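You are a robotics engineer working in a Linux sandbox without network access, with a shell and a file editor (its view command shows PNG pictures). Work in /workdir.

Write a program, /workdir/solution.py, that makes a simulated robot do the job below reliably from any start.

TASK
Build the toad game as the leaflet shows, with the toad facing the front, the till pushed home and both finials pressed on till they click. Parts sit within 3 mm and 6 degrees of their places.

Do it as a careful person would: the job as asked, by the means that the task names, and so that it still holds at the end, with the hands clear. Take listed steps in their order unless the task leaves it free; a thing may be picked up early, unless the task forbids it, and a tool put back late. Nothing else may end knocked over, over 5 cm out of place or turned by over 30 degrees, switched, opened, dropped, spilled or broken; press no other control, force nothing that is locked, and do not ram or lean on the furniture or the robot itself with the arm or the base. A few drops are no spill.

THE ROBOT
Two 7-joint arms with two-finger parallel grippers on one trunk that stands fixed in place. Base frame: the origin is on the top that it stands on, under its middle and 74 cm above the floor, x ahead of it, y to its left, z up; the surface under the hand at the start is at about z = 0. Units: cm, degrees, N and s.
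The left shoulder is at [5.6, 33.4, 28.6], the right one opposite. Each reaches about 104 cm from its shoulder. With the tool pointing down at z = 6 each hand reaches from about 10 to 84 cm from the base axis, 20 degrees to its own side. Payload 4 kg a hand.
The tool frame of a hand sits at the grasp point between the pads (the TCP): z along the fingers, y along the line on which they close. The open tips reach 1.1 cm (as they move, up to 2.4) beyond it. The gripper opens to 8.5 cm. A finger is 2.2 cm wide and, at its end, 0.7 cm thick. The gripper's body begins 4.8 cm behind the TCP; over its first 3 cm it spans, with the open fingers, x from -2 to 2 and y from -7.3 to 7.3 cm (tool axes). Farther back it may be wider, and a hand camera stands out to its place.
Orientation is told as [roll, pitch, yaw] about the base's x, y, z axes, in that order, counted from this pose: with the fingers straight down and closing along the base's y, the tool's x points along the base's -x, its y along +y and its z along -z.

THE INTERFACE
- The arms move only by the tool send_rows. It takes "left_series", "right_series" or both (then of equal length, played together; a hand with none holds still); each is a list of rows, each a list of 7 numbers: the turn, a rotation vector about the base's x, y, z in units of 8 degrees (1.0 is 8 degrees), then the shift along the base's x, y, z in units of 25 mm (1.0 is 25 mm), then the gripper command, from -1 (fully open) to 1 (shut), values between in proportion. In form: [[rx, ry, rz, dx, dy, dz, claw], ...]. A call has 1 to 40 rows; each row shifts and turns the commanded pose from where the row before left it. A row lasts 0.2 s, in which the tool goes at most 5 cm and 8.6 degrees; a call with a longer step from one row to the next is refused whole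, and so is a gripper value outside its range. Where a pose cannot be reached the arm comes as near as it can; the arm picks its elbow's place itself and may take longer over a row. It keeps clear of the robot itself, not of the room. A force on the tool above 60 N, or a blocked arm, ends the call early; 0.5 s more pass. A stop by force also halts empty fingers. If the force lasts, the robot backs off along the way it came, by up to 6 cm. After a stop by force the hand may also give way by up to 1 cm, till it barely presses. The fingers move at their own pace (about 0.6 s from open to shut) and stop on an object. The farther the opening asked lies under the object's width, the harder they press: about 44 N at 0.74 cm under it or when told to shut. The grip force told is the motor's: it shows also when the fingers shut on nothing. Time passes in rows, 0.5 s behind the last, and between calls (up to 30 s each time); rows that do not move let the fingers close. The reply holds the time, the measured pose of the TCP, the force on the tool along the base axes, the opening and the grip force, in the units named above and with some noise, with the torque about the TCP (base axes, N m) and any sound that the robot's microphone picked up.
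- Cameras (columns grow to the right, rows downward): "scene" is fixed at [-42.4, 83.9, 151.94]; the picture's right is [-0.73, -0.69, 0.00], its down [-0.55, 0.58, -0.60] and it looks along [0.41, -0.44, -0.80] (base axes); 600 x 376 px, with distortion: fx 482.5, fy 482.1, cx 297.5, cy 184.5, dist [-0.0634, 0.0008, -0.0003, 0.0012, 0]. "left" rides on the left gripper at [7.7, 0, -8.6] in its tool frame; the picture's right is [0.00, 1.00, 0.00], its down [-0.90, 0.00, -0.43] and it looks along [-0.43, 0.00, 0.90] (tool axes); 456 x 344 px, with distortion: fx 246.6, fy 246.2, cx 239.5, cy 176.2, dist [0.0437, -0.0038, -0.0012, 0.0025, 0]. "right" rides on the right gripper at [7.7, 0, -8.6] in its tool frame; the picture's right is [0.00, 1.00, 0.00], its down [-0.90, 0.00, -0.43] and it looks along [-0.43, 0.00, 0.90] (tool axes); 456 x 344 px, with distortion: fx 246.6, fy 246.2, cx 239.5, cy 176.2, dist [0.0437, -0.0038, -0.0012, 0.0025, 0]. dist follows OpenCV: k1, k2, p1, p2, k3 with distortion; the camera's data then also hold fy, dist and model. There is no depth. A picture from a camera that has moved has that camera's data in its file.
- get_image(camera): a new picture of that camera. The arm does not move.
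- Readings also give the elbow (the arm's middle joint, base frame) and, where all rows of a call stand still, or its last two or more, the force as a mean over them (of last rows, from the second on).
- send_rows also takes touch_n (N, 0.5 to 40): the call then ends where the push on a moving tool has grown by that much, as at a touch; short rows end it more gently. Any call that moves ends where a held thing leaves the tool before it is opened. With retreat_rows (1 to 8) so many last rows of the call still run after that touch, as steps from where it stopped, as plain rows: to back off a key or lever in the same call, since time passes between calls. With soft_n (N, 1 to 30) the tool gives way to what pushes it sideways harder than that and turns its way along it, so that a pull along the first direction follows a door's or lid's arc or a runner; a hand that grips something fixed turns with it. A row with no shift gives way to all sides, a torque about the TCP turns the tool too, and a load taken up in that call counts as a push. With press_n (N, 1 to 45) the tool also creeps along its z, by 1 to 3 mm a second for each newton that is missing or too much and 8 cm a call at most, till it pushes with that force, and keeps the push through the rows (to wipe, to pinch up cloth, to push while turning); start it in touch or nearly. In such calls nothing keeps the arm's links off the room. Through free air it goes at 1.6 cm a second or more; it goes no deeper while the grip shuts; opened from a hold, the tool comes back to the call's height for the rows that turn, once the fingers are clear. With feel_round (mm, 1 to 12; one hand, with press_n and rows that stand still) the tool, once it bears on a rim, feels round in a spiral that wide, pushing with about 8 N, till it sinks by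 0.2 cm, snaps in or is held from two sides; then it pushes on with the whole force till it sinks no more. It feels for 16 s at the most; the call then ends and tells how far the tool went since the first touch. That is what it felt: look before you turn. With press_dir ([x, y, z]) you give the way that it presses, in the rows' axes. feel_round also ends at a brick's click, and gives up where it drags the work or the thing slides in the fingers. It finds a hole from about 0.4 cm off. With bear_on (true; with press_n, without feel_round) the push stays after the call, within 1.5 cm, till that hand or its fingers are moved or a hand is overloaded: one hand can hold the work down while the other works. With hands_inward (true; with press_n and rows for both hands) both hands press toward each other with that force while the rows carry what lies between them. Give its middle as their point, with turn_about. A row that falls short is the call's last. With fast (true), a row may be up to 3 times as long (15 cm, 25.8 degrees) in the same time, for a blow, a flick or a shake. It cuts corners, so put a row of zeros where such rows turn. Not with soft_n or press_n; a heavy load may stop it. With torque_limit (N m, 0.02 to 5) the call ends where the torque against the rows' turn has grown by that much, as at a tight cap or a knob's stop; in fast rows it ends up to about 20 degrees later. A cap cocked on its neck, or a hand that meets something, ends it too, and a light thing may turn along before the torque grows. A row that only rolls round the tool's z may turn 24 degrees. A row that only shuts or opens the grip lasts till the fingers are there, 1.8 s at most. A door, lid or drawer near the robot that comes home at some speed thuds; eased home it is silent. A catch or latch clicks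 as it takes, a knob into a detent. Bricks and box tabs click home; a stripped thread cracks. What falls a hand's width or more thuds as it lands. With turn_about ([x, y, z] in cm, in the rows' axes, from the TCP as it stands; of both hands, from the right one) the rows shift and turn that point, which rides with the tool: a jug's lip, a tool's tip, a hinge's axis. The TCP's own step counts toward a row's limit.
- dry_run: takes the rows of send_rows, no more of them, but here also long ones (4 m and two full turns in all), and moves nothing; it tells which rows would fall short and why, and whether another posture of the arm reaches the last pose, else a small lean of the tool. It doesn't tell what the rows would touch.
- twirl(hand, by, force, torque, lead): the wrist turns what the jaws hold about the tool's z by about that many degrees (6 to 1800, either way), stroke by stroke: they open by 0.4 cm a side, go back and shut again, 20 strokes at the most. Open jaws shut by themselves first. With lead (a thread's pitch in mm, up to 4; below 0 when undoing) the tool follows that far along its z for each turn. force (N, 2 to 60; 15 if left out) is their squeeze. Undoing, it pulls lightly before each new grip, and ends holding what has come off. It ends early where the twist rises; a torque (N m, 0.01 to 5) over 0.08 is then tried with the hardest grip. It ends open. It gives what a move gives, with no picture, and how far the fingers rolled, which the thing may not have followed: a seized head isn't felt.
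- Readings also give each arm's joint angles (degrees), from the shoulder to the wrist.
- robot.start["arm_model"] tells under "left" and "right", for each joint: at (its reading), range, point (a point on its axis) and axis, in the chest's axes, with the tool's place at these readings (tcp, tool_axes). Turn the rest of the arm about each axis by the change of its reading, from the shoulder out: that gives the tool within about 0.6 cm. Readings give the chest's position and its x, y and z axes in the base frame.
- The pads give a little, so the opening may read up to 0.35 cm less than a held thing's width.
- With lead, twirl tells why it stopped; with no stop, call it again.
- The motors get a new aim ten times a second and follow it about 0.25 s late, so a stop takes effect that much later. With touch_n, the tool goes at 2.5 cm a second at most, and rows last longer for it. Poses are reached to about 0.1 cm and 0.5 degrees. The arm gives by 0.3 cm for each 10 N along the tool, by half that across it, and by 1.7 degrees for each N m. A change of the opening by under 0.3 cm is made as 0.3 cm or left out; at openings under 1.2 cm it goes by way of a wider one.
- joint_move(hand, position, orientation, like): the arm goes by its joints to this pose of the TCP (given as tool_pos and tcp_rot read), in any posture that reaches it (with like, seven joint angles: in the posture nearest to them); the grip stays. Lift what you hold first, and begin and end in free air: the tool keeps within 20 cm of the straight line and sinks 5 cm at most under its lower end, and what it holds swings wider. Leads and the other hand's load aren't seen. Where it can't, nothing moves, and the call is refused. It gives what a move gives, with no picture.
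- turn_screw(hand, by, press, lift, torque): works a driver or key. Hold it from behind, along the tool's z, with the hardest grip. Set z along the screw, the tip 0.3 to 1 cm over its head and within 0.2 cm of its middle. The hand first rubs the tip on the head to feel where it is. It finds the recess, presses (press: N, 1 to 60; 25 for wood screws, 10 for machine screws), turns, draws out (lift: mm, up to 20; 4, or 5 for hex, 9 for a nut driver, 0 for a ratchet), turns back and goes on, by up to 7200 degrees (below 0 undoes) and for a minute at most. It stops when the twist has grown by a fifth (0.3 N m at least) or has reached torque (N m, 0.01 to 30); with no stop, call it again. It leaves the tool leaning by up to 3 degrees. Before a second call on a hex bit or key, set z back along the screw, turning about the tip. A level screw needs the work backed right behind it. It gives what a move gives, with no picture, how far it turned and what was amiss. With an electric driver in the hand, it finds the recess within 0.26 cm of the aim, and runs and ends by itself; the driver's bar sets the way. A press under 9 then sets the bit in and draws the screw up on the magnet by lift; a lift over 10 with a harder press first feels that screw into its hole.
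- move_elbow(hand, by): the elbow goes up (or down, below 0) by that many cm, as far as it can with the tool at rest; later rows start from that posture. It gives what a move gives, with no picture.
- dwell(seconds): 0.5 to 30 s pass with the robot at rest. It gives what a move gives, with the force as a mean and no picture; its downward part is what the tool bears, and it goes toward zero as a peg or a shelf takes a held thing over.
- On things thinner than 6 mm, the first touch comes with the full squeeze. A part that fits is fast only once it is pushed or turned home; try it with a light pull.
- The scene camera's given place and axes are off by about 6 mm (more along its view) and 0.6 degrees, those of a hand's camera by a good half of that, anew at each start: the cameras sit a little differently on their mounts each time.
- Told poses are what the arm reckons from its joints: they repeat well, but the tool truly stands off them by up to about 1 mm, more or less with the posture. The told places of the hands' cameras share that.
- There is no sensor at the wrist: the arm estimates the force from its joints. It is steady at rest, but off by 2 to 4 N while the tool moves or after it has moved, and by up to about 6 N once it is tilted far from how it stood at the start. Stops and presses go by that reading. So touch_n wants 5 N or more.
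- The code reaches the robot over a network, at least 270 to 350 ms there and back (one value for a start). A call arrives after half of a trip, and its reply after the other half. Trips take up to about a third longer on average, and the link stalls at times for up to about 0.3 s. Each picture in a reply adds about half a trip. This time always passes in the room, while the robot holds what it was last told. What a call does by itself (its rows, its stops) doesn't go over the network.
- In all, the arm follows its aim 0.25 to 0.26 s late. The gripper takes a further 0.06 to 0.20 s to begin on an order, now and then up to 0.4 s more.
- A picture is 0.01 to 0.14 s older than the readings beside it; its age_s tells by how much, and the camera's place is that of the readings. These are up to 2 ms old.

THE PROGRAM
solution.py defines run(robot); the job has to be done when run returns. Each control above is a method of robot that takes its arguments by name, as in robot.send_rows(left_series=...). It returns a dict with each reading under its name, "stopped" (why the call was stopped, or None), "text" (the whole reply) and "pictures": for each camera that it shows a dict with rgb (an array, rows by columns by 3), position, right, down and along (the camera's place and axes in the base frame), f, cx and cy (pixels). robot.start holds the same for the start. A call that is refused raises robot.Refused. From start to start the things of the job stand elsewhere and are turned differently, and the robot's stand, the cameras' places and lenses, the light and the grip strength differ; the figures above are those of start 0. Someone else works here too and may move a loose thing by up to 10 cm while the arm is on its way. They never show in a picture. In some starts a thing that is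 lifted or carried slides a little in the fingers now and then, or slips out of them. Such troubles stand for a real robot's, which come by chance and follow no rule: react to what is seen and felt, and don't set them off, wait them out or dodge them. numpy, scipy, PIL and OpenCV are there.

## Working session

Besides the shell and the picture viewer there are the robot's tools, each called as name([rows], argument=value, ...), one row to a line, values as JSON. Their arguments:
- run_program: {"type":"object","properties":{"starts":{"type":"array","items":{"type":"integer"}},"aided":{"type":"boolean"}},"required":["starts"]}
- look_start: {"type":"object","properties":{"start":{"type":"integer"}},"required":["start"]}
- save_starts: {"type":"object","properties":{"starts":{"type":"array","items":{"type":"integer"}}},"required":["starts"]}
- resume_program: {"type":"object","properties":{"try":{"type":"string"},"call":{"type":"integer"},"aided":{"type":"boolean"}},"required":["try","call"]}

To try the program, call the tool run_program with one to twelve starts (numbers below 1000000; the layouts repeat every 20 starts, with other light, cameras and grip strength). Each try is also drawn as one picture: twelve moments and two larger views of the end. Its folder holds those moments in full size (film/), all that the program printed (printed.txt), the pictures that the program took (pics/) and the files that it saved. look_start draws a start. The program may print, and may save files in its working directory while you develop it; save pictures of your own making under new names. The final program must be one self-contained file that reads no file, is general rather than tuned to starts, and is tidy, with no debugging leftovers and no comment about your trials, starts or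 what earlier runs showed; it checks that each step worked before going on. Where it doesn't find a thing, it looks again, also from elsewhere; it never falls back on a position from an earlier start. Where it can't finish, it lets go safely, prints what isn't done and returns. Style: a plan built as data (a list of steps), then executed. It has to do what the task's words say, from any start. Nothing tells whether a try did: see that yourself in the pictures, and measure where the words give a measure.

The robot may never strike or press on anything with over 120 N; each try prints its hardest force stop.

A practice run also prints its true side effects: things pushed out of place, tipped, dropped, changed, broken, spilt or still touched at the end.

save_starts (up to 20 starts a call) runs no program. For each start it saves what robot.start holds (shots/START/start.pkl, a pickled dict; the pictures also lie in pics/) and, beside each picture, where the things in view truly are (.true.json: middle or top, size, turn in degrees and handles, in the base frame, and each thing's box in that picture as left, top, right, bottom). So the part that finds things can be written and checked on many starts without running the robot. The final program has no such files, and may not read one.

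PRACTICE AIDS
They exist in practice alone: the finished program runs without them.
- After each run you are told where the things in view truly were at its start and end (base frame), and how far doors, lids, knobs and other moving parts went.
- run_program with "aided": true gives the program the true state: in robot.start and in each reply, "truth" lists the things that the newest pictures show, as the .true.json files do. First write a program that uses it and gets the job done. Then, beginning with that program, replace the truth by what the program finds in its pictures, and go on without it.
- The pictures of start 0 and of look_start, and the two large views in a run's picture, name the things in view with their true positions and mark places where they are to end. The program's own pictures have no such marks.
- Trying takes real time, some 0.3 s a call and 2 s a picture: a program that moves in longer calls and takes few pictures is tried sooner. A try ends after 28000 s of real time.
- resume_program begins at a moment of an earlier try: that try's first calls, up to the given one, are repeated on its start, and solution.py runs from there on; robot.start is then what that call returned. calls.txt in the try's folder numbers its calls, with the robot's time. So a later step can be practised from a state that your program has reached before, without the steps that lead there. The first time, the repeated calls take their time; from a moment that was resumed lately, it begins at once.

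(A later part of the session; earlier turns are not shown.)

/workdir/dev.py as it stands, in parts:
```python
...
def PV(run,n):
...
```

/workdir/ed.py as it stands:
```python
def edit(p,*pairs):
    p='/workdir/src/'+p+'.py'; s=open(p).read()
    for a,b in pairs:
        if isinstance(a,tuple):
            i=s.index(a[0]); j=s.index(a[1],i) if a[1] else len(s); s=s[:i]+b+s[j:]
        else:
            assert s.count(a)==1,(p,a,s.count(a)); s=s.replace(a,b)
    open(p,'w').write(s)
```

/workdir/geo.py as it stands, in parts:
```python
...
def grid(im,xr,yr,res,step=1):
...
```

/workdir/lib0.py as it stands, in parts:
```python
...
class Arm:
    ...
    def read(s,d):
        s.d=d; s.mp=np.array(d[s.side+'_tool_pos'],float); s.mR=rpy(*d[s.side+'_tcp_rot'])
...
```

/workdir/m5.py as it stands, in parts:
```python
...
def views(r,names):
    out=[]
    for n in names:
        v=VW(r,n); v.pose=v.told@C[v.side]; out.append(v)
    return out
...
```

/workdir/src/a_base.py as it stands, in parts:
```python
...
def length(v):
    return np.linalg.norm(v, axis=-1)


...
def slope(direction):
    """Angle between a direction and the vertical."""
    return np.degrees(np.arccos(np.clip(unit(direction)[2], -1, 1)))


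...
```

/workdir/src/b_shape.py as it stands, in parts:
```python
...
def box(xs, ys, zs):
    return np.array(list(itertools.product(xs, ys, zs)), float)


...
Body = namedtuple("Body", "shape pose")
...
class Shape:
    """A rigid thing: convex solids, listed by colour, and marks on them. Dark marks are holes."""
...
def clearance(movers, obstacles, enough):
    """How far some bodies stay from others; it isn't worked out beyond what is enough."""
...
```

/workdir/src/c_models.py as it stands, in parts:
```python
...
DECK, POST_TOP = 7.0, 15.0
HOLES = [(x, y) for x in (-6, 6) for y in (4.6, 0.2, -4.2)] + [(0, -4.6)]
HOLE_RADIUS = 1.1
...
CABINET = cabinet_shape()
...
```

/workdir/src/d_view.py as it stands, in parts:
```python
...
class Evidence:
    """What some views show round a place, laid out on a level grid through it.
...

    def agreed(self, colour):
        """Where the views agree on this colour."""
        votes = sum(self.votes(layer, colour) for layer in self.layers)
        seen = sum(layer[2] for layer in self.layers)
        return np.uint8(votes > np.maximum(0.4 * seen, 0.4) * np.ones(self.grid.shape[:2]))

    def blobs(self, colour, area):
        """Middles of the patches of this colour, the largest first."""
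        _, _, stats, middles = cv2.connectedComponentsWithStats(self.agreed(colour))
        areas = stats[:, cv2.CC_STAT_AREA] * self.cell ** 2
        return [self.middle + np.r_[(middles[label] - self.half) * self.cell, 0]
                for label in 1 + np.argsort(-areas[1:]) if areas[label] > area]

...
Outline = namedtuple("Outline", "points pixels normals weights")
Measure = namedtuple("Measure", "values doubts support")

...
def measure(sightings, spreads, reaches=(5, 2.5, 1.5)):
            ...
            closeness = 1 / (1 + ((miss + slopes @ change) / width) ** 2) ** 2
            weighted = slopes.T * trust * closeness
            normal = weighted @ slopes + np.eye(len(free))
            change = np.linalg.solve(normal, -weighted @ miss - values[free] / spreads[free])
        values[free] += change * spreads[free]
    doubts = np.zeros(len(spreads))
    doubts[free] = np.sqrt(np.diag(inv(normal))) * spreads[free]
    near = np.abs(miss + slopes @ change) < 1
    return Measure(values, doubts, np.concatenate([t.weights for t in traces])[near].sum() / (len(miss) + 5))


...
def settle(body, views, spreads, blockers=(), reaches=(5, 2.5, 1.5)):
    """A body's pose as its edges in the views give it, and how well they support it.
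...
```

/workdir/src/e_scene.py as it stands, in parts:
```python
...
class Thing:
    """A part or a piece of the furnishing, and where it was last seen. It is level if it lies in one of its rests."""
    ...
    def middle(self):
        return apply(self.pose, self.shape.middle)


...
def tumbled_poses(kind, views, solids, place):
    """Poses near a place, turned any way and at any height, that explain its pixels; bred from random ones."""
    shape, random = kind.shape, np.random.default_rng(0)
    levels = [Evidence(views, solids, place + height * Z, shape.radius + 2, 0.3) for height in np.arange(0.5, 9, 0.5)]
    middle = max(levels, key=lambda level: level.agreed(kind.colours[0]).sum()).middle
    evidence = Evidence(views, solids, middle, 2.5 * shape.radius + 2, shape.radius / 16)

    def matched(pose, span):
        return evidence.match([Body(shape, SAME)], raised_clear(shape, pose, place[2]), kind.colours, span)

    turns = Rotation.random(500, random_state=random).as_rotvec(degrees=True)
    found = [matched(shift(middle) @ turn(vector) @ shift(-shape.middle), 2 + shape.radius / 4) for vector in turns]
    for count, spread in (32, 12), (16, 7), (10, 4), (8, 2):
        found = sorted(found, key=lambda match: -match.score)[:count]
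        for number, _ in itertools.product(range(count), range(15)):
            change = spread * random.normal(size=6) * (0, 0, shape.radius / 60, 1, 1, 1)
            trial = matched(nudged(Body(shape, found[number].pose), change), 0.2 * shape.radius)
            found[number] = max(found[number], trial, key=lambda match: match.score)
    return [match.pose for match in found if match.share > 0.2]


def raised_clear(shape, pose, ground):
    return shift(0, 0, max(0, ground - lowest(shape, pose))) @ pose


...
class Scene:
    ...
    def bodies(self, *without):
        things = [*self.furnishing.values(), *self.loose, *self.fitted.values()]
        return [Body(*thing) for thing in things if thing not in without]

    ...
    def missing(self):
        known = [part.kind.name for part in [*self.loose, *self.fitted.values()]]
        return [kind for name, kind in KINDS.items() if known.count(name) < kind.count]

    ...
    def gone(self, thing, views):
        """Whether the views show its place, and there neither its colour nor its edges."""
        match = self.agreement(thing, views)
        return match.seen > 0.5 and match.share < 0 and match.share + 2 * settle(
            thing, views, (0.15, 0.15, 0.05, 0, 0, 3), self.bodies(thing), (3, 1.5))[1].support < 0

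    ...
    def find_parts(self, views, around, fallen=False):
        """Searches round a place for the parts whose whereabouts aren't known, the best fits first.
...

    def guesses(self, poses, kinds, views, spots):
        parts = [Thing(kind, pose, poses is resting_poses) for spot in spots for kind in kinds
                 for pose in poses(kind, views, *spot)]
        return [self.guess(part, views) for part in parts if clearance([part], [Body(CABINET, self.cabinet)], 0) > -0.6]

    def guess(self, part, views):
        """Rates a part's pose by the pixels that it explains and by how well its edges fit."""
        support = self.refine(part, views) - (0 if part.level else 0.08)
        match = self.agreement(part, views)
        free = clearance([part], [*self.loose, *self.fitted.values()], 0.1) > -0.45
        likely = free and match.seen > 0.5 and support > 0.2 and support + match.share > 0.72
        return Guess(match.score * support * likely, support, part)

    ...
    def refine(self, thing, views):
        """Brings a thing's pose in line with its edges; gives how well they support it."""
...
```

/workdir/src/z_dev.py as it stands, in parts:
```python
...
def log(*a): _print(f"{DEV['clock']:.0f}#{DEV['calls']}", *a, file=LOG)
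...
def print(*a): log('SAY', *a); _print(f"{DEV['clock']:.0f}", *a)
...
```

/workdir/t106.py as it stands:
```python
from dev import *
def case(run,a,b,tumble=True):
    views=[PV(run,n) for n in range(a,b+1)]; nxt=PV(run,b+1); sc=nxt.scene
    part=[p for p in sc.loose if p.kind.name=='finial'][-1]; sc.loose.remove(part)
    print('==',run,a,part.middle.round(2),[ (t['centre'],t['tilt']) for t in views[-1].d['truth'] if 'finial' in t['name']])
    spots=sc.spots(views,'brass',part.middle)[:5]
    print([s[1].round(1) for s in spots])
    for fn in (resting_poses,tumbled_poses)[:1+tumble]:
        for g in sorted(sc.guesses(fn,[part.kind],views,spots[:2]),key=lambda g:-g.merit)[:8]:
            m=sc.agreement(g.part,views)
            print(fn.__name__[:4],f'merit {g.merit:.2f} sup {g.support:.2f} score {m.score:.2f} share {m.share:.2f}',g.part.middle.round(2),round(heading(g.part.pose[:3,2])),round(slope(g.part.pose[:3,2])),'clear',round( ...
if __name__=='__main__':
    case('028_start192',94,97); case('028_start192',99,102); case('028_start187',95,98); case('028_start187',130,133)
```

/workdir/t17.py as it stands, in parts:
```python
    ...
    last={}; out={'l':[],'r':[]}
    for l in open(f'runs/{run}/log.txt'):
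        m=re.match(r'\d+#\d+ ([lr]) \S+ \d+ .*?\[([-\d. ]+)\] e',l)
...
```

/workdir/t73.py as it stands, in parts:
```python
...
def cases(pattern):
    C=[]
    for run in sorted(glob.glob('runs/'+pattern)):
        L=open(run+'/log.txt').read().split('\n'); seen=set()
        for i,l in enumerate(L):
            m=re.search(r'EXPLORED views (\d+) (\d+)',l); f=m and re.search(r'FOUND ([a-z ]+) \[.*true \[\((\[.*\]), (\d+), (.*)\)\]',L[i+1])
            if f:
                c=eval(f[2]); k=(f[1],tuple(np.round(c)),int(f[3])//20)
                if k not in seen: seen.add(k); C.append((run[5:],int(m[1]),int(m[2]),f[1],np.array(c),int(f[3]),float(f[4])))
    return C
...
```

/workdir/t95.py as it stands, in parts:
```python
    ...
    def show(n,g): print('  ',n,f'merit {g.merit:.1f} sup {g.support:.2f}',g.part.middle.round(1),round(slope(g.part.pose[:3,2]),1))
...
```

```bash
cd /workdir && cat src/b_shape.py; sed -n 1,40p src/a_base.py
```

```text
# ---------------------------------------------------------------------------
# Shapes
# ---------------------------------------------------------------------------

def box(xs, ys, zs):
    return np.array(list(itertools.product(xs, ys, zs)), float)


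def slab(profile, half):
    """A profile of (x, z) points, drawn out along y."""
    return np.array([(x, y, z) for x, z in profile for y in (-half, half)])


def lathe(profile, sides=16):
    """A profile of (radius, z) points, swept round z."""
    angles = np.linspace(0, 2 * np.pi, sides, endpoint=False)
    grow = 1 + (1 - np.cos(np.pi / sides)) * 2 / 3
    return np.array([(r * grow * np.cos(a), r * grow * np.sin(a), z) for r, z in profile for a in angles])


def ball(middle, radii, sides=14):
    angles = np.linspace(0, np.pi, sides // 2, endpoint=False) + np.pi / sides
    grow = 1 + (1 - np.cos(np.pi / sides)) * 2 / 3
    return lathe(grow * np.c_[np.sin(angles), np.cos(angles)], sides) * radii + middle


def rod(start, end, radius, sides=10):
    axis = np.subtract(end, start)
    return apply(shift(start) @ align(Z, axis), lathe([(radius, 0), (radius, length(axis))], sides))


def both_sides(*solids):
    return [solid * (side, 1, 1) for solid in solids for side in (-1, 1)]


Body = namedtuple("Body", "shape pose")
Patch = namedtuple("Patch", "colour points normal")
Edges = namedtuple("Edges", "points tangents first second colours")


def mark(colour, outline):
    """A flat patch on a face, its outline counter-clockwise as seen from outside."""
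    outline = np.array(outline, float)
    return Patch(colour, outline, unit(np.cross(outline[1] - outline[0], outline[2] - outline[1])))


class Shape:
    """A rigid thing: convex solids, listed by colour, and marks on them. Dark marks are holes."""

    def __init__(self, spacing, marks=(), **solids):
        self.spacing, self.marks = spacing, list(marks)
        self.hulls = [ConvexHull(solid) for group in solids.values() for solid in group]
        self.colours = np.array([colour for colour, group in solids.items() for _ in group])
        self.solids = [Patch(colour, hull.points[hull.vertices], None)
                       for colour, hull in zip(self.colours, self.hulls)]
        planes = [np.unique(hull.equations.round(5), axis=0) for hull in self.hulls]
        self.planes = np.vstack(planes)
        self.starts = np.cumsum([0] + [len(p) for p in planes[:-1]])
        self.corners = np.vstack([solid.points for solid in self.solids])
        self.low, self.high = self.corners.min(0), self.corners.max(0)
        self.middle = (self.low + self.high) / 2
        self.radius = length(self.corners - self.middle).max()

    def distance(self, points):
        """A lower bound of each point's distance, below zero inside."""
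        heights = points @ self.planes[:, :3].T + self.planes[:, 3]
        return np.maximum.reduceat(heights, self.starts, axis=1).min(1)

    def entry(self, eye, targets):
        """At which share of the way from the eye to each target the ray enters, and the colour that it meets."""
        shares = np.full((len(targets), len(self.solids)), np.inf)
        near = length(np.cross(unit(targets - eye), self.middle - eye)) < self.radius
        if near.any():
            rates = ((targets[near] - eye) @ self.planes[:, :3].T + 1e-12).astype(np.float32)
            cuts = -(self.planes[:, :3] @ eye + self.planes[:, 3]).astype(np.float32) / rates
            enter = np.maximum.reduceat(np.where(rates < 0, cuts, -np.inf), self.starts, axis=1)
            leave = np.minimum.reduceat(np.where(rates > 0, cuts, np.inf), self.starts, axis=1)
            shares[near] = np.where((enter < leave) & (enter > 0), enter, np.inf)
        return shares.min(1), self.colours[shares.argmin(1)]

    def along(self, start, end, first, second, colour):
        count = max(1, round(length(end - start) / self.spacing), min(4, round(length(end - start) / 0.2)))
        return [(start + share * (end - start), unit(end - start), first, second, colour)
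                for share in (np.arange(count) + 0.5) / count]

    @cached_property
    def edges(self):
        """Points along the open edges, each with its two faces' normals."""
        rims, rows = [], []
        for hole in self.marks:
            if hole.colour == "dark":
                for start, end in zip(hole.points, np.roll(hole.points, -1, 0)):
                    rims += self.along(start, end, hole.normal, np.cross(hole.normal, unit(end - start)), "rim")
        for hull, solid in zip(self.hulls, self.solids):
            normals = hull.equations[:, :3]
            for face, neighbours in enumerate(hull.neighbors):
                for corner, other in enumerate(neighbours):
                    if other > face and normals[face] @ normals[other] < 0.99999:
                        start, end = hull.points[np.delete(hull.simplices[face], corner)]
                        rows += self.along(start, end, normals[face], normals[other], solid.colour)
        edges = Edges(*map(np.array, zip(*rims, *rows)))
        ways = edges.first + edges.second, edges.first - edges.second, edges.second - edges.first
        keep = np.all([self.distance(edges.points + 0.02 * unit(way)) > -0.001 for way in ways], axis=0)
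        keep[:len(rims)] = True
        return Edges(*(column[keep] for column in edges))

    @cached_property
    def skin(self):
        """Points spread over the surface."""
        points = [self.corners]
        for hull in self.hulls:
            for triangle in hull.points[hull.simplices]:
                steps = int(np.ceil(length(triangle - np.roll(triangle, 1, 0)).max() / self.spacing))
                i, j = np.triu_indices(steps + 1)
                points.append(np.c_[i, j - i, steps - j] @ triangle / steps)
        points = np.vstack(points)
        points = points[np.unique(np.round(points / self.spacing), axis=0, return_index=True)[1]]
        return points[self.distance(points) > -0.05]


def clearance(movers, obstacles, enough):
    """How far some bodies stay from others; it isn't worked out beyond what is enough."""
    least = enough
    for shape, pose in movers:
        middle = apply(pose, shape.middle)
        for other, place in obstacles:
            if length(apply(place, other.middle) - middle) < shape.radius + other.radius + enough:
                points = apply(inv(place) @ pose, shape.skin)
                points = points[np.all((points > other.low - enough) & (points < other.high + enough), axis=1)]
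                least = min(least, other.distance(points).min()) if len(points) else least
    return least


def lowest(shape, pose):
    return apply(pose, shape.corners)[:, 2].min()


def crown(shape, pose):
    """A high point of a body, near its middle."""
    points = apply(pose, shape.skin)
    return points[np.argmax(points[:, 2] - 0.3 * length((points - apply(pose, shape.middle))[:, :2]))]


def patches(bodies):
    """The bodies' solids and marks in their places, in the order in which they cover each other from above."""
    placed = []
    for shape, pose in bodies:
        solids = [solid._replace(points=apply(pose, solid.points)) for solid in shape.solids]
        placed += sorted(solids, key=lambda solid: solid.points[:, 2].max())
        placed += [Patch(colour, apply(pose, points), pose[:3, :3] @ normal) for colour, points, normal in shape.marks]
    return placed


"""Builds the toad game (sapo) with a two-armed robot.

Lengths are in cm, angles in degrees, forces in N; poses are 4 x 4 matrices.
"""
import heapq
import itertools
from collections import Counter, namedtuple
from contextlib import contextmanager, suppress
from dataclasses import dataclass, replace
from functools import cached_property, lru_cache, partial

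import cv2
import numpy as np
from scipy.spatial import ConvexHull
from scipy.spatial.transform import Rotation

# ---------------------------------------------------------------------------
# Poses
# ---------------------------------------------------------------------------

X, Y, Z = np.eye(3)
DOWN = np.diag([-1.0, 1.0, -1.0, 1.0])      # the tool with its fingers straight down
inv = np.linalg.inv


def length(v):
    return np.linalg.norm(v, axis=-1)


def unit(v):
    v = np.asarray(v, float)
    return v / np.maximum(length(v), 1e-12)[..., None]


def shift(*offset):
    pose = np.eye(4)
    pose[:3, 3] = np.ravel(offset)
    return pose
```

```bash
cd /workdir && ls runs | head -80 | tr '\n' ' '; for d in runs/*; do n=$(ls $d/v*.pkl 2>/dev/null | wc -l); [ $n -gt 0 ] && echo -n "$d:$n "; done; echo; cat cases.py | head -50; grep -h -c EXPLORED runs/028*/log.txt | tr '\n' ' '
```

```text
002_start0 003_start0 004_start0 005_start0 006_start12 006_start13 006_start6 006_start9 007_start1 007_start3 008_start3 009_start3 010_start0 010_start1 010_start2 010_start4 011_start0 011_start1 012_start0 012_start1 012_start4 013_start0 013_start17 013_start4 013_start6 014_start21 014_start22 014_start23 014_start26 014_start27 014_start29 014_start30 014_start32 014_start34 014_start36 014_start38 014_start39 015_start27 015_start38 016_start42 016_start43 016_start45 016_start46 016_start47 016_start48 016_start49 016_start50 016_start51 016_start52 016_start55 016_start59 017_start60 017_start61 017_start62 017_start64 017_start65 017_start68 017_start70 017_start72 017_start73 017_start74 017_start76 017_start78 018_start60 018_start64 018_start68 018_start72 018_start73 018_start76 018_start81 018_start83 018_start86 018_start87 018_start91 018_start95 019_start102 019_start103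 019_start105 019_start107 019_start109 runs/007_start1:412 runs/007_start3:41 runs/010_start0:12 runs/010_start1:12 runs/010_start2:12 runs/010_start4:12 runs/011_start0:123 runs/011_start1:71 runs/012_start0:114 runs/012_start1:50 runs/012_start4:121 runs/013_start0:28 runs/013_start17:23 runs/013_start4:38 runs/013_start6:10 runs/014_start21:68 runs/014_start22:89 runs/014_start23:30 runs/014_start26:54 runs/014_start27:55 runs/014_start29:124 runs/014_start30:99 runs/014_start32:73 runs/014_start34:83 runs/014_start36:72 runs/014_start38:134 runs/014_start39:21 runs/015_start27:102 runs/015_start38:65 runs/016_start42:74 runs/016_start43:68 runs/016_start45:77 runs/016_start46:81 runs/016_start47:83 runs/016_start48:77 runs/016_start49:87 runs/016_start50:81 runs/016_start51:71 runs/016_start52:111 runs/016_start55:74 runs/016_start59:94 runs/017_start60:140 runs/017_start61:79 runs/017_start62:85 runs/017_start64:124 runs/017_start65:83 runs/017_start68:91 runs/017_start70:85 runs/017_start72:87 runs/017_start73:91 runs/017_start74:88 runs/017_start76:88 runs/017_start78:79 runs/018_start60:115 runs/018_start64:105 runs/018_start68:86 runs/018_start72:88 runs/018_start73:100 runs/018_start76:133 runs/018_start81:147 runs/018_start83:81 runs/018_start86:96 runs/018_start87:11 runs/018_start91:99 runs/018_start95:115 runs/019_start102:75 runs/019_start103:75 runs/019_start105:67 runs/019_start107:88 runs/019_start109:99 runs/019_start110:70 runs/019_start112:95 runs/019_start114:83 runs/019_start115:81 runs/019_start117:112 runs/019_start118:80 runs/019_start119:92 runs/021_start118:88 runs/022_start120:67 runs/022_start122:70 runs/022_start123:76 runs/022_start126:78 runs/022_start129:84 runs/022_start131:83 runs/022_start132:88 runs/022_start134:72 runs/022_start135:76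 runs/022_start137:72 runs/022_start138:67 runs/022_start139:76 runs/025_start157:42 runs/027_start157:32 runs/028_start180:101 runs/028_start181:75 runs/028_start183:75 runs/028_start184:67 runs/028_start187:176 runs/028_start188:75 runs/028_start190:99 runs/028_start192:159 runs/028_start194:102 runs/028_start195:99 runs/028_start197:104 runs/028_start199:157 
import pickle,glob,re,numpy as np
out=[]
for run in sorted(glob.glob('runs/01[4-9]_*')+glob.glob('runs/02*')):
    D=[pickle.load(open(f,'rb')) for f in sorted(glob.glob(run+'/v*.pkl'))]
    seen={}
    for n,d in enumerate(D,1):
        if d['held']: continue
        B=[t for dd in D[:12] for t in dd['truth'] if 'board' in t['name'] or 'cabinet' in t['name']]
        for t in d['truth']:
            if 'brass' in t['name'] and 'board' not in t['name'] and t['centre'][2]<4:
                c=np.array(t['centre'])
                on=False
                for b in B:
                    a=np.radians(b['yaw']); q=np.array([[np.cos(a),np.sin(a)],[-np.sin(a),np.cos(a)]])@(c-b['centre'])[:2]
                    on|=bool(np.all(np.abs(q)<np.array(b['size'][:2])/2))
                if not on:
                    k=(t['name'][6:],tuple(np.round(c/1.0)),t['tilt']//30)
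                    eye=np.array(d['picture']['position']); al=np.array(d['picture']['along']); r=c-eye
                    if r@al/np.linalg.norm(r)>0.93 and np.linalg.norm(r)<40: seen.setdefault(k,[t,[]])[1].append((n,round(float(np.linalg.norm(r)))))
    for k,(t,ns) in seen.items(): out.append((run[5:],k[0],t['centre'],t['tilt'],t['yaw'],ns)); print(out[-1])
pickle.dump(out,open('tmp/cases.pkl','wb'))
4 1 1 0 16 1 4 13 3 3 4 6 
```

```bash
cd /workdir && rm -rf src_028 && cp -r src src_028 && cat > t107.py <<'E'
from dev import *
import re
pats=sys.argv[1:]
for run in sorted(sum((glob.glob(f'runs/{p}') for p in pats),[])):
    if not os.path.exists(run+'/log.txt'): continue
    run=run[5:]
    L=open(f'runs/{run}/log.txt').read()
    for m in re.finditer(r'EXPLORED views (\d+) (\d+)',L):
        a,b=int(m[1]),int(m[2])
        if b<a: continue
        try: views=[PV(run,n) for n in range(a,b+1)]
        except Exception as e: continue
        sc=views[-1].scene
        held=views[-1].d['held']
        point=np.mean([v.tool[:3,3] for v in views],0)*(1,1,0)
        cab=sc.furnishing['cabinet']
        pose,found=settle(cab,views,(0.3,0.3,0,0,0,1.5),sc.bodies(cab),(7,3,1.5))
        if found.support>.28: cab.pose=pose
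        sc.loose=[p for p in sc.loose if not sc.gone(p,views)]
        k=len(sc.loose); t=time.process_time()
        sc.find_parts(views,point,True)
        T=[t_ for v in views for t_ in v.d['truth']]
        out=[]
        for p in sc.loose[k:]:
            s=sc.refine(p,views)
            c=[t_ for t_ in T if p.kind.name in t_['name'].replace('toad game','')]
            if c:
                c=min(c,key=lambda t_:length(p.middle-t_['centre']))
                out.append(f"{p.kind.name} {p.middle.round(1)} err {length(p.middle-c['centre']):.2f} tilt {slope(p.pose[:3,2]):.0f}/{c['tilt']} sup {s:.2f} {'L' if p.level else 'T'}")
            else: out.append(f'{p.kind.name} {p.middle.round(1)} no truth')
        print(run,a,'|'.join(out) or 'none '+','.join(k.name for k in sc.missing()),f'{time.process_time()-t:.0f}s',flush=True)
E
(OMP_NUM_THREADS=1 SRC=src_028 python t107.py '028*' > tmp/reg_old_028.txt 2>&1 &) ; OMP_NUM_THREADS=1 SRC=src_028 timeout 570 python t107.py '017*' '018*' '019*' '022*' > tmp/reg_old_rest.txt 2>&1; cat tmp/reg_old_028.txt; wc -l tmp/reg_old_rest.txt
```

```text
028_start180 22 bridge [16.6  9.3  1.9] err 0.11 tilt 0/0 sup 0.63 L 4s
028_start180 63 finial [43.1 22.5  1.6] err 0.13 tilt 0/0 sup 0.55 L 4s
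028_start180 72 finial [43.1 22.5  1.6] err 0.14 tilt 0/0 sup 0.55 L 4s
028_start180 82 finial [34.7  7.8  8.6] err 0.17 tilt 0/0 sup 0.60 L 4s
028_start181 18 mill [24.4 13.8  1.1] err 0.01 tilt 0/45 sup 0.45 L 4s
028_start183 12 toad [22.2  0.9  2.7] err 0.16 tilt 0/0 sup 0.49 L 7s
028_start187 22 bridge [18.8  8.8  1.9] err 0.10 tilt 0/0 sup 0.59 L 4s
028_start187 33 bridge [45.8 14.5  0.7] err 0.08 tilt 90/90 sup 0.48 L 4s
028_start187 38 bridge [45.  15.1  0.7] err 0.19 tilt 90/90 sup 0.52 L 4s
028_start187 75 finial [24.2 11.9  1.6] err 0.16 tilt 0/0 sup 0.62 L 4s
028_start187 95 finial [38.8  6.4  8.1] err 0.45 tilt 101/82 sup 0.58 L 4s
028_start187 102 finial [38.8  6.4  8.1] err 0.43 tilt 101/82 sup 0.56 L 3s
028_start187 109 finial [38.9  6.4  8.1] err 0.38 tilt 101/82 sup 0.54 L 3s
028_start187 116 finial [39.1  6.2  8.1] err 0.35 tilt 101/82 sup 0.51 L 2s
028_start187 123 finial [39.2  6.3  8.1] err 0.40 tilt 101/81 sup 0.58 L 2s
028_start187 130 finial [39.2  6.1  8.1] err 0.33 tilt 101/81 sup 0.47 L 2s
028_start187 137 finial [39.2  6.1  8.1] err 0.32 tilt 101/79 sup 0.46 L 2s
028_start187 144 finial [39.2  6.2  8.1] err 0.34 tilt 101/79 sup 0.50 L 2s
028_start187 151 finial [39.2  6.2  8.1] err 0.32 tilt 101/79 sup 0.48 L 2s
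028_start187 158 finial [39.2  6.3  8.1] err 0.37 tilt 101/79 sup 0.53 L 2s
028_start187 165 none finial 0s
028_start187 172 finial [39.   6.5  8.1] err 0.47 tilt 101/79 sup 0.53 L 2s
028_start188 22 bridge [42.7  9.   2.1] err 0.87 tilt 98/0 sup 0.30 T 4s
028_start190 18 mill [16.1 -9.5  1.1] err 0.13 tilt 0/45 sup 0.55 L 3s
028_start190 34 bridge [ 36.  -32.7   1.5] err 0.11 tilt 90/90 sup 0.88 L 1s
028_start190 39 bridge [ 36.1 -34.    1.5] err 0.12 tilt 90/90 sup 0.91 L 0s
028_start190 44 bridge [ 36.2 -35.2   1.5] err 0.16 tilt 90/90 sup 0.87 L 0s
028_start192 12 toad [21.1 13.3  2.7] err 0.23 tilt 0/0 sup 0.32 L 9s
028_start192 20 toad [46.9  8.   1.7] err 0.21 tilt 96/99 sup 0.41 L 8s
028_start192 79 finial [31.4 -6.7  1.1] err 0.30 tilt 101/101 sup 0.31 L 3s
028_start192 94 finial [31.7 -6.6  1.1] err 0.52 tilt 101/101 sup 0.33 L 4s
028_start192 99 finial [31.7 -6.6  1.1] err 0.49 tilt 101/101 sup 0.31 L 4s
028_start192 104 finial [31.9 -6.7  1.1] err 0.57 tilt 101/101 sup 0.31 L 4s
028_start192 109 finial [31.8 -6.6  1.1] err 0.48 tilt 101/101 sup 0.33 L 4s
028_start192 114 finial [31.7 -6.3  1.1] err 0.19 tilt 101/101 sup 0.27 L 4s
028_start192 119 finial [31.8 -6.7  1.1] err 0.57 tilt 101/101 sup 0.27 L 4s
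028_start192 124 finial [31.7 -6.2  1.1] err 0.17 tilt 101/101 sup 0.24 L 4s
028_start192 137 finial [22.1 -6.1  8.9] err 0.25 tilt 18/26 sup 0.74 T 4s
028_start192 144 finial [22.7 -6.1  8.6] err 0.11 tilt 0/0 sup 0.69 L 4s
028_start192 152 finial [38.6  0.2  1.6] err 0.09 tilt 0/0 sup 0.71 L 4s
028_start194 22 bridge [39.1 12.6  1.9] err 0.11 tilt 0/0 sup 0.54 L 4s
028_start194 66 finial [17.1  5.6  2. ] err 0.52 tilt 24/0 sup 0.63 T 4s
028_start194 80 finial [36.4 -1.   8.6] err 0.09 tilt 0/0 sup 0.78 L 1s
028_start195 12 toad [16.2 -0.5  2.7] err 0.07 tilt 0/0 sup 0.50 L 7s
028_start195 57 finial [ 38.9 -11.8   1.1] err 0.23 tilt 101/97 sup 0.50 L 4s
028_start195 77 finial [ 32.2 -11.1   1.1] err 0.06 tilt 101/101 sup 0.66 L 4s
028_start197 22 bridge [ 34.2 -15.1   2.3] err 0.17 tilt 19/19 sup 0.67 T 4s
028_start197 31 bridge [ 34.9 -15.1   2.6] err 0.18 tilt 58/60 sup 0.63 T 4s
028_start197 72 finial [ 43.6 -13.4   1.1] err 0.12 tilt 101/101 sup 0.42 L 4s
028_start197 82 finial [32.1  5.   8.6] err 0.11 tilt 0/0 sup 0.58 L 4s
028_start199 12 toad [19.2  6.5  2.7] err 0.17 tilt 0/0 sup 0.35 L 6s
028_start199 63 finial [40.2 -4.   1.1] err 0.35 tilt 101/101 sup 0.39 L 8s
028_start199 80 none finial 4s
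028_start199 87 none finial 6s
028_start199 93 finial [33.4 -2.4  8.1] err 1.24 tilt 101/92 sup 0.37 L 4s
028_start199 100 finial [32.8 -3.5  8.2] err 0.18 tilt 91/92 sup 0.46 T 5s
99 tmp/reg_old_rest.txt
```

```bash
cd /workdir && cat tmp/reg_old_rest.txt | awk '{print}' | grep -v "err 0.[01]" | cut -c1-170; python - <<'E'
from ed import edit
edit('c_models',
("def cabinet_shape():", '''class Cabinet(Shape):
    def distance(self, points):
        """The round holes go right through the deck, and small parts may sink into them."""
        return np.maximum(super().distance(points), HOLE_RADIUS - length(points[:, None, :2] - HOLES).min(1))


def cabinet_shape():'''),
('''    return Shape(0.4, holes, cream=[box((-11, 11), (-9, 9), (6.2, DECK))], brass=fittings,
                 green=posts + [box((-11, 11), (-9, 9), (0, 6.2))])''',
'''    return Cabinet(0.4, holes, cream=[box((-11, 11), (-9, 9), (6.2, DECK))], brass=fittings,
                   green=posts + [box((-11, 11), (-9, 9), (0, 6.2))])'''))
E
cat > t108.py <<'E'
from dev import *
def case(run,a,b):
    views=[PV(run,n) for n in range(a,b+1)]; sc=views[-1].scene
    point=np.mean([v.tool[:3,3] for v in views],0)*(1,1,0)
    kind=sc.missing()[0]
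    spots=sc.spots(views,kind.colours[0],point)[:5]
    print('==',run,a,kind.name,[(t['centre'],t['tilt']) for t in views[-1].d['truth'] if kind.name in t['name'].replace('toad game','')],[s[1].round(1) for s in spots])
    for solids,place in spots[:1]:
        A,B,C=[],[],[]
        for h in np.arange(0,9,0.5):
            e=Evidence(views, solids, place + h * Z, kind.shape.radius + 2, 0.3)
            votes=sum(e.votes(l,kind.colours[0]) for l in e.layers)
            A.append(e.agreed(kind.colours[0]).sum()); B.append(int((np.maximum(votes,0)**2).sum())); C.append(int((np.maximum(votes-1,0)).sum()))
        print(A);print(B);print(C)
for c in [('028_start187',95),('028_start187',130),('028_start187',165),('028_start199',80),('028_start199',87),('028_start199',93),('028_start192',137),('028_start197',31),('028_start188',22),('028_start194',66)]: case(*c,c[1]+3)
E
OMP_NUM_THREADS=1 python t108.py | sed 's/np.uint64//g; s/[()]//g'
```

```text
017_start60 12 toad [33.   1.5  1.7] err 0.22 tilt 96/99 sup 0.28 L 7s
017_start60 26 toad [33.2  1.2  1.7] err 0.24 tilt 96/99 sup 0.29 L 6s
017_start60 31 toad [33.1  1.3  1.7] err 0.25 tilt 96/99 sup 0.30 L 6s
017_start60 36 toad [33.1  1.2  1.7] err 0.22 tilt 96/99 sup 0.30 L 6s
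017_start60 41 toad [33.1  1.3  1.7] err 0.20 tilt 96/99 sup 0.27 L 6s
017_start60 77 side wall [25.2 29.4  1.2] err 0.30 tilt 77/78 sup 0.82 T 5s
017_start60 89 side wall [25.1 29.4  1.2] err 0.28 tilt 77/78 sup 0.81 T 5s
017_start60 93 side wall [25.1 29.4  1.2] err 0.27 tilt 77/78 sup 0.82 T 5s
017_start60 97 side wall [25.1 29.4  1.2] err 0.25 tilt 78/78 sup 0.81 T 5s
017_start60 101 side wall [25.1 29.4  1.2] err 0.25 tilt 77/78 sup 0.81 T 5s
017_start60 105 side wall [25.1 29.4  1.2] err 0.24 tilt 77/78 sup 0.83 T 5s
017_start60 109 side wall [25.1 29.4  1.2] err 0.25 tilt 78/78 sup 0.79 T 5s
017_start60 113 side wall [25.1 29.4  1.2] err 0.25 tilt 78/78 sup 0.81 T 5s
017_start60 117 side wall [25.1 29.4  1.2] err 0.25 tilt 78/78 sup 0.80 T 5s
017_start60 121 side wall [25.1 29.4  1.2] err 0.27 tilt 78/78 sup 0.80 T 5s
017_start60 125 side wall [25.1 29.4  1.1] err 0.24 tilt 78/78 sup 0.80 T 5s
017_start60 129 side wall [25.1 29.4  1.2] err 0.25 tilt 77/78 sup 0.81 T 5s
017_start60 133 side wall [25.1 29.4  1.2] err 0.24 tilt 78/78 sup 0.82 T 5s
017_start60 137 side wall [25.1 29.4  1.2] err 0.26 tilt 78/78 sup 0.80 T 5s
017_start61 42 side wall [33.1 28.3  4.6] err 0.20 tilt 0/0 sup 0.93 L 1s
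017_start62 12 toad [27.6  3.1  2.7] err 0.26 tilt 0/0 sup 0.44 L 9s
017_start64 78 side wall [35.1 20.4  1.9] err 0.21 tilt 70/71 sup 0.82 T 5s
017_start64 82 side wall [35.  20.4  1.9] err 0.26 tilt 69/71 sup 0.82 T 5s
017_start64 86 side wall [35.1 20.4  1.9] err 0.25 tilt 70/71 sup 0.83 T 5s
017_start64 90 side wall [35.1 20.4  1.9] err 0.23 tilt 70/71 sup 0.82 T 5s
017_start64 98 side wall [35.1 20.4  1.8] err 0.20 tilt 70/71 sup 0.84 T 5s
017_start64 110 side wall [35.1 20.4  1.8] err 0.22 tilt 70/71 sup 0.83 T 6s
017_start64 114 side wall [35.1 20.4  1.9] err 0.22 tilt 70/71 sup 0.81 T 6s
017_start64 121 side wall [35.3 20.3  1.9] err 0.21 tilt 73/71 sup 0.86 T 6s
017_start68 12 toad [ 35.7 -16.8   3.5] err 0.20 tilt 0/0 sup 0.66 L 9s
017_start72 36 back wall [11.6 19.6  0.4] err 0.50 tilt 90/92 sup 0.71 L 1s
017_start72 40 back wall [11.6 19.6  0.4] err 0.50 tilt 90/92 sup 0.66 L 8s
017_start72 64 back wall [11.6 19.6  0.4] err 0.50 tilt 90/92 sup 0.65 L 8s
017_start72 68 back wall [11.6 19.6  0.4] err 0.50 tilt 90/92 sup 0.65 L 8s
017_start72 72 back wall [11.6 19.6  0.4] err 0.50 tilt 90/92 sup 0.65 L 8s
017_start72 84 back wall [11.6 19.6  0.4] err 0.50 tilt 90/92 sup 0.65 L 8s
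017_start73 47 side wall [34.1 24.1  4.4] err 0.27 tilt 9/9 sup 0.97 T 5s
017_start76 49 back wall [21.  21.7  1.1] err 0.20 tilt 81/82 sup 0.79 T 5s
017_start76 81 back wall [21.  21.7  1.1] err 0.24 tilt 81/82 sup 0.77 T 5s
017_start78 37 side wall [33.8 33.7  4.6] err 0.23 tilt 0/0 sup 1.02 L 1s
018_start60 52 side wall [24.2 29.6  1. ] err 0.34 tilt 87/87 sup 0.83 T 4s
018_start60 64 side wall [24.3 29.5  1. ] err 0.35 tilt 87/87 sup 0.80 T 5s
018_start60 68 side wall [24.3 29.6  0.9] err 0.41 tilt 87/87 sup 0.81 T 5s
018_start60 72 side wall [24.3 29.6  1. ] err 0.39 tilt 87/87 sup 0.80 T 5s
== 028_start187 95 finial [[45.6, 2.1, 16.6], 0, [38.9, 6.1, 7.8], 82] [array[38.7,  6.8,  7. ]]
[58, 60, 58, 44, 35, 12, 5, 1, 0, 0, 0, 9, 20, 48, 70, 85, 75, 62]
[542, 621, 600, 396, 233, 92, 31, 9, 1, 1, 2, 9, 21, 42, 62, 74, 67, 57]
[111, 125, 121, 82, 51, 17, 5, 1, 0, 0, 0, 0, 0, 0, 0, 0, 0, 0]
== 028_start187 130 finial [[45.6, 2.1, 16.6], 0, [39.1, 6.0, 7.8], 81] [array[39. ,  6.5,  7. ]]
[50, 50, 48, 35, 23, 8, 2, 0, 0, 0, 3, 7, 15, 30, 54, 58, 65, 52]
[413, 520, 503, 305, 162, 45, 12, 2, 3, 3, 6, 9, 15, 30, 45, 51, 53, 44]
[87, 106, 101, 61, 35, 8, 1, 0, 0, 0, 0, 0, 0, 0, 0, 0, 0, 0]
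== 028_start187 165 finial [[45.6, 2.1, 16.6], 0, [39.1, 6.1, 7.8], 79] []
== 028_start199 80 finial [[32.6, -3.2, 7.9], 84, [37.0, -0.1, 16.6], 0] [array[32.1, -2.3,  7. ]]
[40, 44, 37, 31, 21, 8, 1, 5, 9, 10, 16, 20, 22, 32, 36, 45, 43, 39]
[253, 292, 306, 256, 154, 54, 18, 13, 10, 9, 14, 16, 21, 28, 34, 38, 38, 34]
[52, 61, 64, 53, 32, 9, 2, 0, 0, 0, 0, 0, 0, 0, 0, 0, 0, 0]
== 028_start199 87 finial [[32.8, -3.5, 8.0], 92, [37.0, -0.2, 16.6], 0] [array[32.1, -2.6,  7. ]]
[50, 53, 45, 33, 24, 14, 9, 4, 3, 7, 10, 12, 17, 21, 19, 18, 18, 14]
[172, 193, 191, 164, 124, 70, 34, 17, 4, 5, 8, 10, 16, 19, 18, 15, 15, 14]
[33, 42, 42, 35, 26, 13, 5, 2, 0, 0, 0, 0, 0, 0, 0, 0, 0, 0]
== 028_start199 93 finial [[32.8, -3.5, 8.0], 92, [37.0, -0.2, 16.6], 0] [array[32.4, -3.1,  7. ]]
[46, 49, 48, 34, 21, 17, 8, 6, 6, 7, 9, 11, 19, 21, 23, 20, 18, 11]
[151, 183, 190, 163, 114, 60, 35, 19, 6, 4, 7, 10, 18, 18, 19, 17, 15, 10]
[29, 40, 42, 36, 23, 12, 6, 3, 0, 0, 0, 0, 0, 0, 0, 0, 0, 0]
== 028_start192 137 finial [[22.0, -6.2, 8.7], 26, [30.0, 9.3, 16.6], 0] [array[22.1, -5.9,  7. ]]
[50, 51, 50, 43, 35, 24, 15, 6, 2, 2, 2, 7, 14, 19, 20, 23, 18, 11]
[631, 626, 565, 473, 383, 255, 115, 37, 10, 6, 7, 8, 13, 14, 18, 22, 17, 12]
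[124, 123, 112, 95, 75, 51, 24, 7, 1, 0, 0, 0, 0, 0, 0, 0, 0, 0]
== 028_start197 31 bridge [[35.1, -15.1, 2.6], 60, [27.2, 4.7, 8.3], 0] [array[ 34.5, -15. ,   0. ]]
[30, 35, 40, 55, 56, 57, 52, 41, 30, 20, 11, 10, 4, 5, 3, 6, 9, 11]
[108, 143, 192, 240, 295, 315, 248, 162, 95, 61, 41, 25, 13, 10, 14, 14, 18, 15]
[21, 29, 37, 46, 60, 66, 51, 35, 20, 11, 6, 3, 1, 1, 2, 2, 2, 1]
== 028_start188 22 bridge [[42.8, 8.2, 1.9], 0, [35.8, -29.3, 2.7], 0] [array[42.9,  8.3,  0. ]]
[49, 59, 70, 78, 70, 58, 45, 40, 37, 30, 24, 16, 13, 15, 19, 19, 25, 24]
[280, 317, 364, 436, 493, 546, 555, 470, 323, 202, 111, 73, 57, 46, 38, 29, 25, 22]
[49, 62, 78, 96, 103, 111, 107, 92, 66, 42, 22, 13, 9, 6, 3, 1, 0, 0]
== 028_start194 66 finial [[16.7, 5.5, 1.6], 0, [39.2, -33.9, 2.4], 0] [array[16.8,  5.6,  0. ]]
[57, 56, 53, 56, 42, 40, 32, 32, 25, 25, 23, 23, 24, 22, 25, 19, 22, 18]
[527, 541, 523, 455, 384, 305, 218, 148, 85, 55, 39, 27, 23, 21, 19, 17, 17, 15]
[108, 111, 108, 96, 79, 63, 45, 31, 16, 8, 4, 1, 0, 0, 0, 0, 0, 0]
```

```bash
cd /workdir && python - <<'E'
from ed import edit
edit('d_view',
(("    def agreed(self, colour):", "        areas = stats"), '''    def tally(self, colour):
        return sum((self.votes(layer, colour) for layer in self.layers), np.zeros(self.grid.shape[:2]))

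    def accord(self, colour):
        """How well the views' patches of this colour coincide; it is greatest at the height of what they show."""
        return np.sum(np.maximum(self.tally(colour), 0) ** 2)

    def blobs(self, colour, area):
        """Middles of the patches on whose colour the views agree, the largest first."""
        agreed = self.tally(colour) > 0.4 * np.maximum(sum(layer[2] for layer in self.layers), 1)
        _, _, stats, middles = cv2.connectedComponentsWithStats(np.uint8(agreed))
'''),
('Measure = namedtuple("Measure", "values doubts support")','Measure = namedtuple("Measure", "values doubts support count")'),
("    return Measure(values, doubts, np.concatenate([t.weights for t in traces])[near].sum() / (len(miss) + 5))",
 "    return Measure(values, doubts, np.concatenate([t.weights for t in traces])[near].sum() / (len(miss) + 5), len(miss))"))
edit('e_scene',
("    middle = max(levels, key=lambda level: level.agreed(kind.colours[0]).sum()).middle\n",
 "    middle = max(levels, key=lambda level: level.accord(kind.colours[0])).middle\n    floor = place[2] - 2.2 * (place[2] == DECK and shape.radius < 4)    # small parts sink into the deck's holes\n"),
("raised_clear(shape, pose, place[2]), kind.colours, span)","raised_clear(shape, pose, floor), kind.colours, span)"),
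(("    def guesses(self, poses, kinds, views, spots):","    def guess(self"),'''    def guesses(self, poses, kinds, views, spots):
        """Rates the poses found at some spots; one that reaches into the cabinet is less likely."""
        def depth(part):
            return -clearance([part], [Body(CABINET, self.cabinet)], 0)

        parts = [Thing(kind, pose, poses is resting_poses) for spot in spots for kind in kinds
                 for pose in poses(kind, views, *spot)]
        guesses = [self.guess(part, views) for part in parts if depth(part) < 0.6]
        return [guess._replace(merit=guess.merit * min(1, 1.15 - 0.6 * depth(guess.part))) for guess in guesses]

'''))
E
grep -n "doubts" src/*.py | cut -c1-140
OMP_NUM_THREADS=1 python - <<'E'
from t106 import *
for c in [('028_start187',95),('028_start187',130),('028_start199',80),('028_start199',87),('028_start199',93),('028_start192',94)]:
    try: case(*c,c[1]+3)
    except Exception as e: print(c,e)
E
```

```text
src/d_view.py:205:Measure = namedtuple("Measure", "values doubts support count")
src/d_view.py:289:    doubts = np.zeros(len(spreads))
src/d_view.py:290:    doubts[free] = np.sqrt(np.diag(inv(normal))) * spreads[free]
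src/d_view.py:292:    return Measure(values, doubts, np.concatenate([t.weights for t in traces])[near].sum() / (len(miss) + 5), len(miss))
src/z_dev.py:52:    if not any(n in caller() for n in ('follow', 'guess', 'gone')): log('   measure', name, caller(), fmt(f.values[:15] if l
== 028_start187 95 [38.79  6.42  8.08] [([45.6, 2.1, 16.6], 0), ([38.9, 6.1, 7.8], 82)]
[array([38.7,  6.8,  7. ])]
rest merit 8.27 sup 0.57 score 14.62 share 0.50 [38.79  6.42  8.08] -68 101 clear 0.03
rest merit 5.53 sup 0.50 score 11.13 share 0.45 [38.62  6.97  8.62] 0 0 clear 0.0
tumb merit 11.04 sup 0.67 score 16.36 share 0.57 [38.86  6.2   7.83] -72 77 clear -0.03
tumb merit 10.76 sup 0.67 score 16.04 share 0.55 [38.85  6.21  7.89] -73 77 clear -0.03
tumb merit 10.64 sup 0.68 score 15.65 share 0.54 [38.85  6.22  7.97] -72 77 clear -0.01
tumb merit 10.60 sup 0.66 score 16.09 share 0.56 [38.85  6.21  7.88] -72 77 clear -0.03
tumb merit 10.58 sup 0.67 score 15.70 share 0.54 [38.85  6.22  7.96] -72 77 clear -0.01
tumb merit 10.56 sup 0.67 score 15.86 share 0.55 [38.85  6.21  7.92] -73 77 clear -0.01
tumb merit 10.30 sup 0.66 score 15.63 share 0.54 [38.85  6.22  7.97] -73 77 clear 0.0
tumb merit 10.23 sup 0.66 score 15.52 share 0.54 [38.86  6.22  7.99] -72 77 clear 0.0
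== 028_start187 130 [39.16  5.98  8.08] [([45.6, 2.1, 16.6], 0), ([39.1, 6.0, 7.8], 81)]
[array([38.8,  6.9,  7. ])]
rest merit 5.48 sup 0.49 score 11.24 share 0.39 [39.16  6.01  8.08] -58 101 clear 0.03
rest merit 0.00 sup 0.33 score 8.26 share 0.34 [39.01  6.38  8.62] 0 0 clear 0.0
rest merit 0.00 sup 0.34 score 8.98 share 0.31 [39.16  6.49  8.08] 131 101 clear 0.0
tumb merit 10.02 sup 0.71 score 14.14 share 0.50 [39.23  6.02  7.8 ] -68 81 clear -0.04
tumb merit 9.62 sup 0.73 score 13.22 share 0.46 [39.22  6.03  7.96] -68 80 clear -0.01
tumb merit 9.54 sup 0.72 score 13.31 share 0.46 [39.22  6.02  7.94] -68 80 clear -0.03
tumb merit 9.41 sup 0.72 score 13.07 share 0.46 [39.22  6.02  7.98] -68 80 clear -0.04
tumb merit 9.38 sup 0.72 score 13.10 share 0.46 [39.22  6.02  7.97] -68 80 clear -0.04
tumb merit 9.36 sup 0.74 score 12.60 share 0.44 [39.21  6.02  8.04] -68 80 clear 0.0
tumb merit 9.36 sup 0.72 score 13.08 share 0.46 [39.22  6.02  7.98] -68 80 clear -0.04
tumb merit 9.28 sup 0.71 score 13.14 share 0.46 [39.22  6.02  7.97] -68 80 clear -0.01
== 028_start199 80 [32.59 -3.09  8.08] [([32.6, -3.2, 7.9], 84), ([37.0, -0.1, 16.6], 0)]
[array([32.2, -2.3,  7. ])]
rest merit 3.31 sup 0.36 score 9.12 share 0.36 [32.62 -3.08  8.08] -71 101 clear 0.03
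rest merit 0.00 sup 0.37 score 7.40 share 0.35 [32.61 -2.66  8.62] 0 0 clear 0.0
rest merit 0.00 sup 0.32 score 8.81 share 0.37 [32.66 -2.63  8.08] 127 101 clear 0.0
tumb merit 3.92 sup 0.40 score 9.82 share 0.40 [32.64 -3.23  7.82] -73 84 clear -0.04
tumb merit 3.75 sup 0.40 score 9.40 share 0.38 [32.78 -3.27  8.01] -77 81 clear -0.03
tumb merit 3.74 sup 0.38 score 9.81 share 0.40 [32.66 -3.22  7.82] -73 83 clear -0.05
tumb merit 3.73 sup 0.38 score 9.76 share 0.40 [32.69 -3.23  7.88] -75 82 clear -0.06
tumb merit 3.67 sup 0.38 score 9.56 share 0.39 [32.78 -3.27  7.97] -77 80 clear -0.06
tumb merit 3.62 sup 0.39 score 9.20 share 0.38 [32.75 -3.24  8.05] -78 77 clear -0.0
tumb merit 3.56 sup 0.39 score 9.22 share 0.38 [32.8  -3.25  8.05] -76 78 clear -0.02
tumb merit 0.00 sup 0.35 score 8.95 share 0.37 [32.74 -3.24  8.14] -78 78 clear 0.01
== 028_start199 87 [32.78 -2.67  8.08] [([32.8, -3.5, 8.0], 92), ([37.0, -0.2, 16.6], 0)]
[array([32.4, -3.2,  7. ])]
rest merit 2.09 sup 0.29 score 7.29 share 0.46 [32.49 -2.84  8.08] 140 101 clear 0.0
rest merit 0.00 sup 0.29 score 6.68 share 0.39 [32.56 -3.    8.62] 0 0 clear 0.0
rest merit 0.00 sup 0.33 score 7.48 share 0.36 [32.58 -3.18  8.08] -69 101 clear 0.03
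rest merit 0.00 sup 0.33 score 6.22 share 0.37 [33.48 -2.62  8.08] 21 101 clear 0.03
tumb merit 3.04 sup 0.36 score 8.37 share 0.41 [32.63 -3.31  7.89] -71 91 clear -0.02
tumb merit 3.03 sup 0.37 score 8.30 share 0.41 [32.63 -3.31  7.91] -72 91 clear -0.03
tumb merit 3.02 sup 0.36 score 8.46 share 0.42 [32.62 -3.31  7.87] -72 91 clear -0.04
tumb merit 2.98 sup 0.36 score 8.28 share 0.41 [32.63 -3.31  7.9 ] -70 91 clear -0.02
tumb merit 2.98 sup 0.35 score 8.42 share 0.42 [32.62 -3.31  7.88] -71 91 clear -0.03
tumb merit 2.98 sup 0.36 score 8.28 share 0.41 [32.63 -3.31  7.92] -72 91 clear -0.03
tumb merit 2.95 sup 0.36 score 8.18 share 0.40 [32.63 -3.31  7.92] -71 91 clear 0.01
tumb merit 2.91 sup 0.36 score 8.20 share 0.41 [32.64 -3.31  7.91] -71 90 clear -0.0
== 028_start199 93 [33.45 -2.45  8.08] [([32.8, -3.5, 8.0], 92), ([37.0, -0.2, 16.6], 0)]
[array([32.2, -2.6,  7. ])]
rest merit 2.35 sup 0.37 score 6.30 share 0.39 [33.45 -2.65  8.08] 19 101 clear 0.03
rest merit 0.00 sup 0.30 score 6.45 share 0.39 [32.66 -2.93  8.62] 0 0 clear 0.0
rest merit 0.00 sup 0.28 score 7.23 share 0.43 [32.81 -2.82  8.08] 132 101 clear 0.0
rest merit 0.00 sup 0.38 score 6.75 share 0.34 [32.48 -3.25  8.08] -72 101 clear 0.03
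tumb merit 2.71 sup 0.36 score 7.49 share 0.38 [32.6  -3.32  7.89] -69 92 clear -0.04
tumb merit 2.58 sup 0.35 score 7.45 share 0.38 [32.61 -3.32  7.89] -69 91 clear -0.03
tumb merit 0.00 sup 0.33 score 7.43 share 0.38 [32.61 -3.31  7.9 ] -69 92 clear -0.02
tumb merit 0.00 sup 0.30 score 6.44 share 0.35 [32.67 -3.12  8.5 ] -68 52 clear -0.04
tumb merit 0.00 sup 0.22 score 7.08 share 0.41 [32.73 -2.71  8.13] 126 97 clear 0.0
tumb merit 0.00 sup 0.21 score 7.13 share 0.43 [32.62 -2.62  8.12] 131 97 clear -0.01
tumb merit 0.00 sup 0.20 score 7.22 share 0.43 [32.65 -2.68  8.11] 131 99 clear -0.0
tumb merit 0.00 sup 0.27 score 6.82 share 0.42 [32.86 -3.    8.24] 133 89 clear -0.0
== 028_start192 94 [31.66 -6.59  1.08] [([31.8, -6.1, 1.1], 101), ([30.0, 9.5, 16.6], 0)]
[array([32. , -6.2,  0. ])]
rest merit 2.88 sup 0.26 score 11.01 share 0.59 [31.64 -6.21  1.08] 90 101 clear -0.16
rest merit 2.26 sup 0.33 score 10.15 share 0.59 [31.66 -6.6   1.08] -62 101 clear -0.79
rest merit 1.89 sup 0.23 score 9.04 share 0.61 [31.45 -6.06  1.62] 0 0 clear -0.38
tumb merit 2.53 sup 0.23 score 10.94 share 0.61 [31.6  -6.07  0.97] 90 114 clear -0.21
tumb merit 2.34 sup 0.21 score 10.97 share 0.64 [31.64 -6.11  1.14] 88 120 clear -0.19
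tumb merit 2.24 sup 0.20 score 10.97 share 0.60 [31.61 -6.11  0.98] 91 112 clear -0.19
tumb merit 2.21 sup 0.20 score 10.98 share 0.60 [31.62 -6.13  0.97] 92 111 clear -0.18
tumb merit 2.21 sup 0.20 score 10.94 share 0.60 [31.62 -6.12  0.97] 91 112 clear -0.19
tumb merit 2.20 sup 0.20 score 10.97 share 0.60 [31.61 -6.11  0.93] 91 112 clear -0.19
tumb merit 0.00 sup 0.20 score 10.99 share 0.60 [31.62 -6.12  0.95] 90 112 clear -0.19
tumb merit 0.00 sup 0.20 score 10.97 share 0.60 [31.62 -6.13  0.97] 91 112 clear -0.17
```

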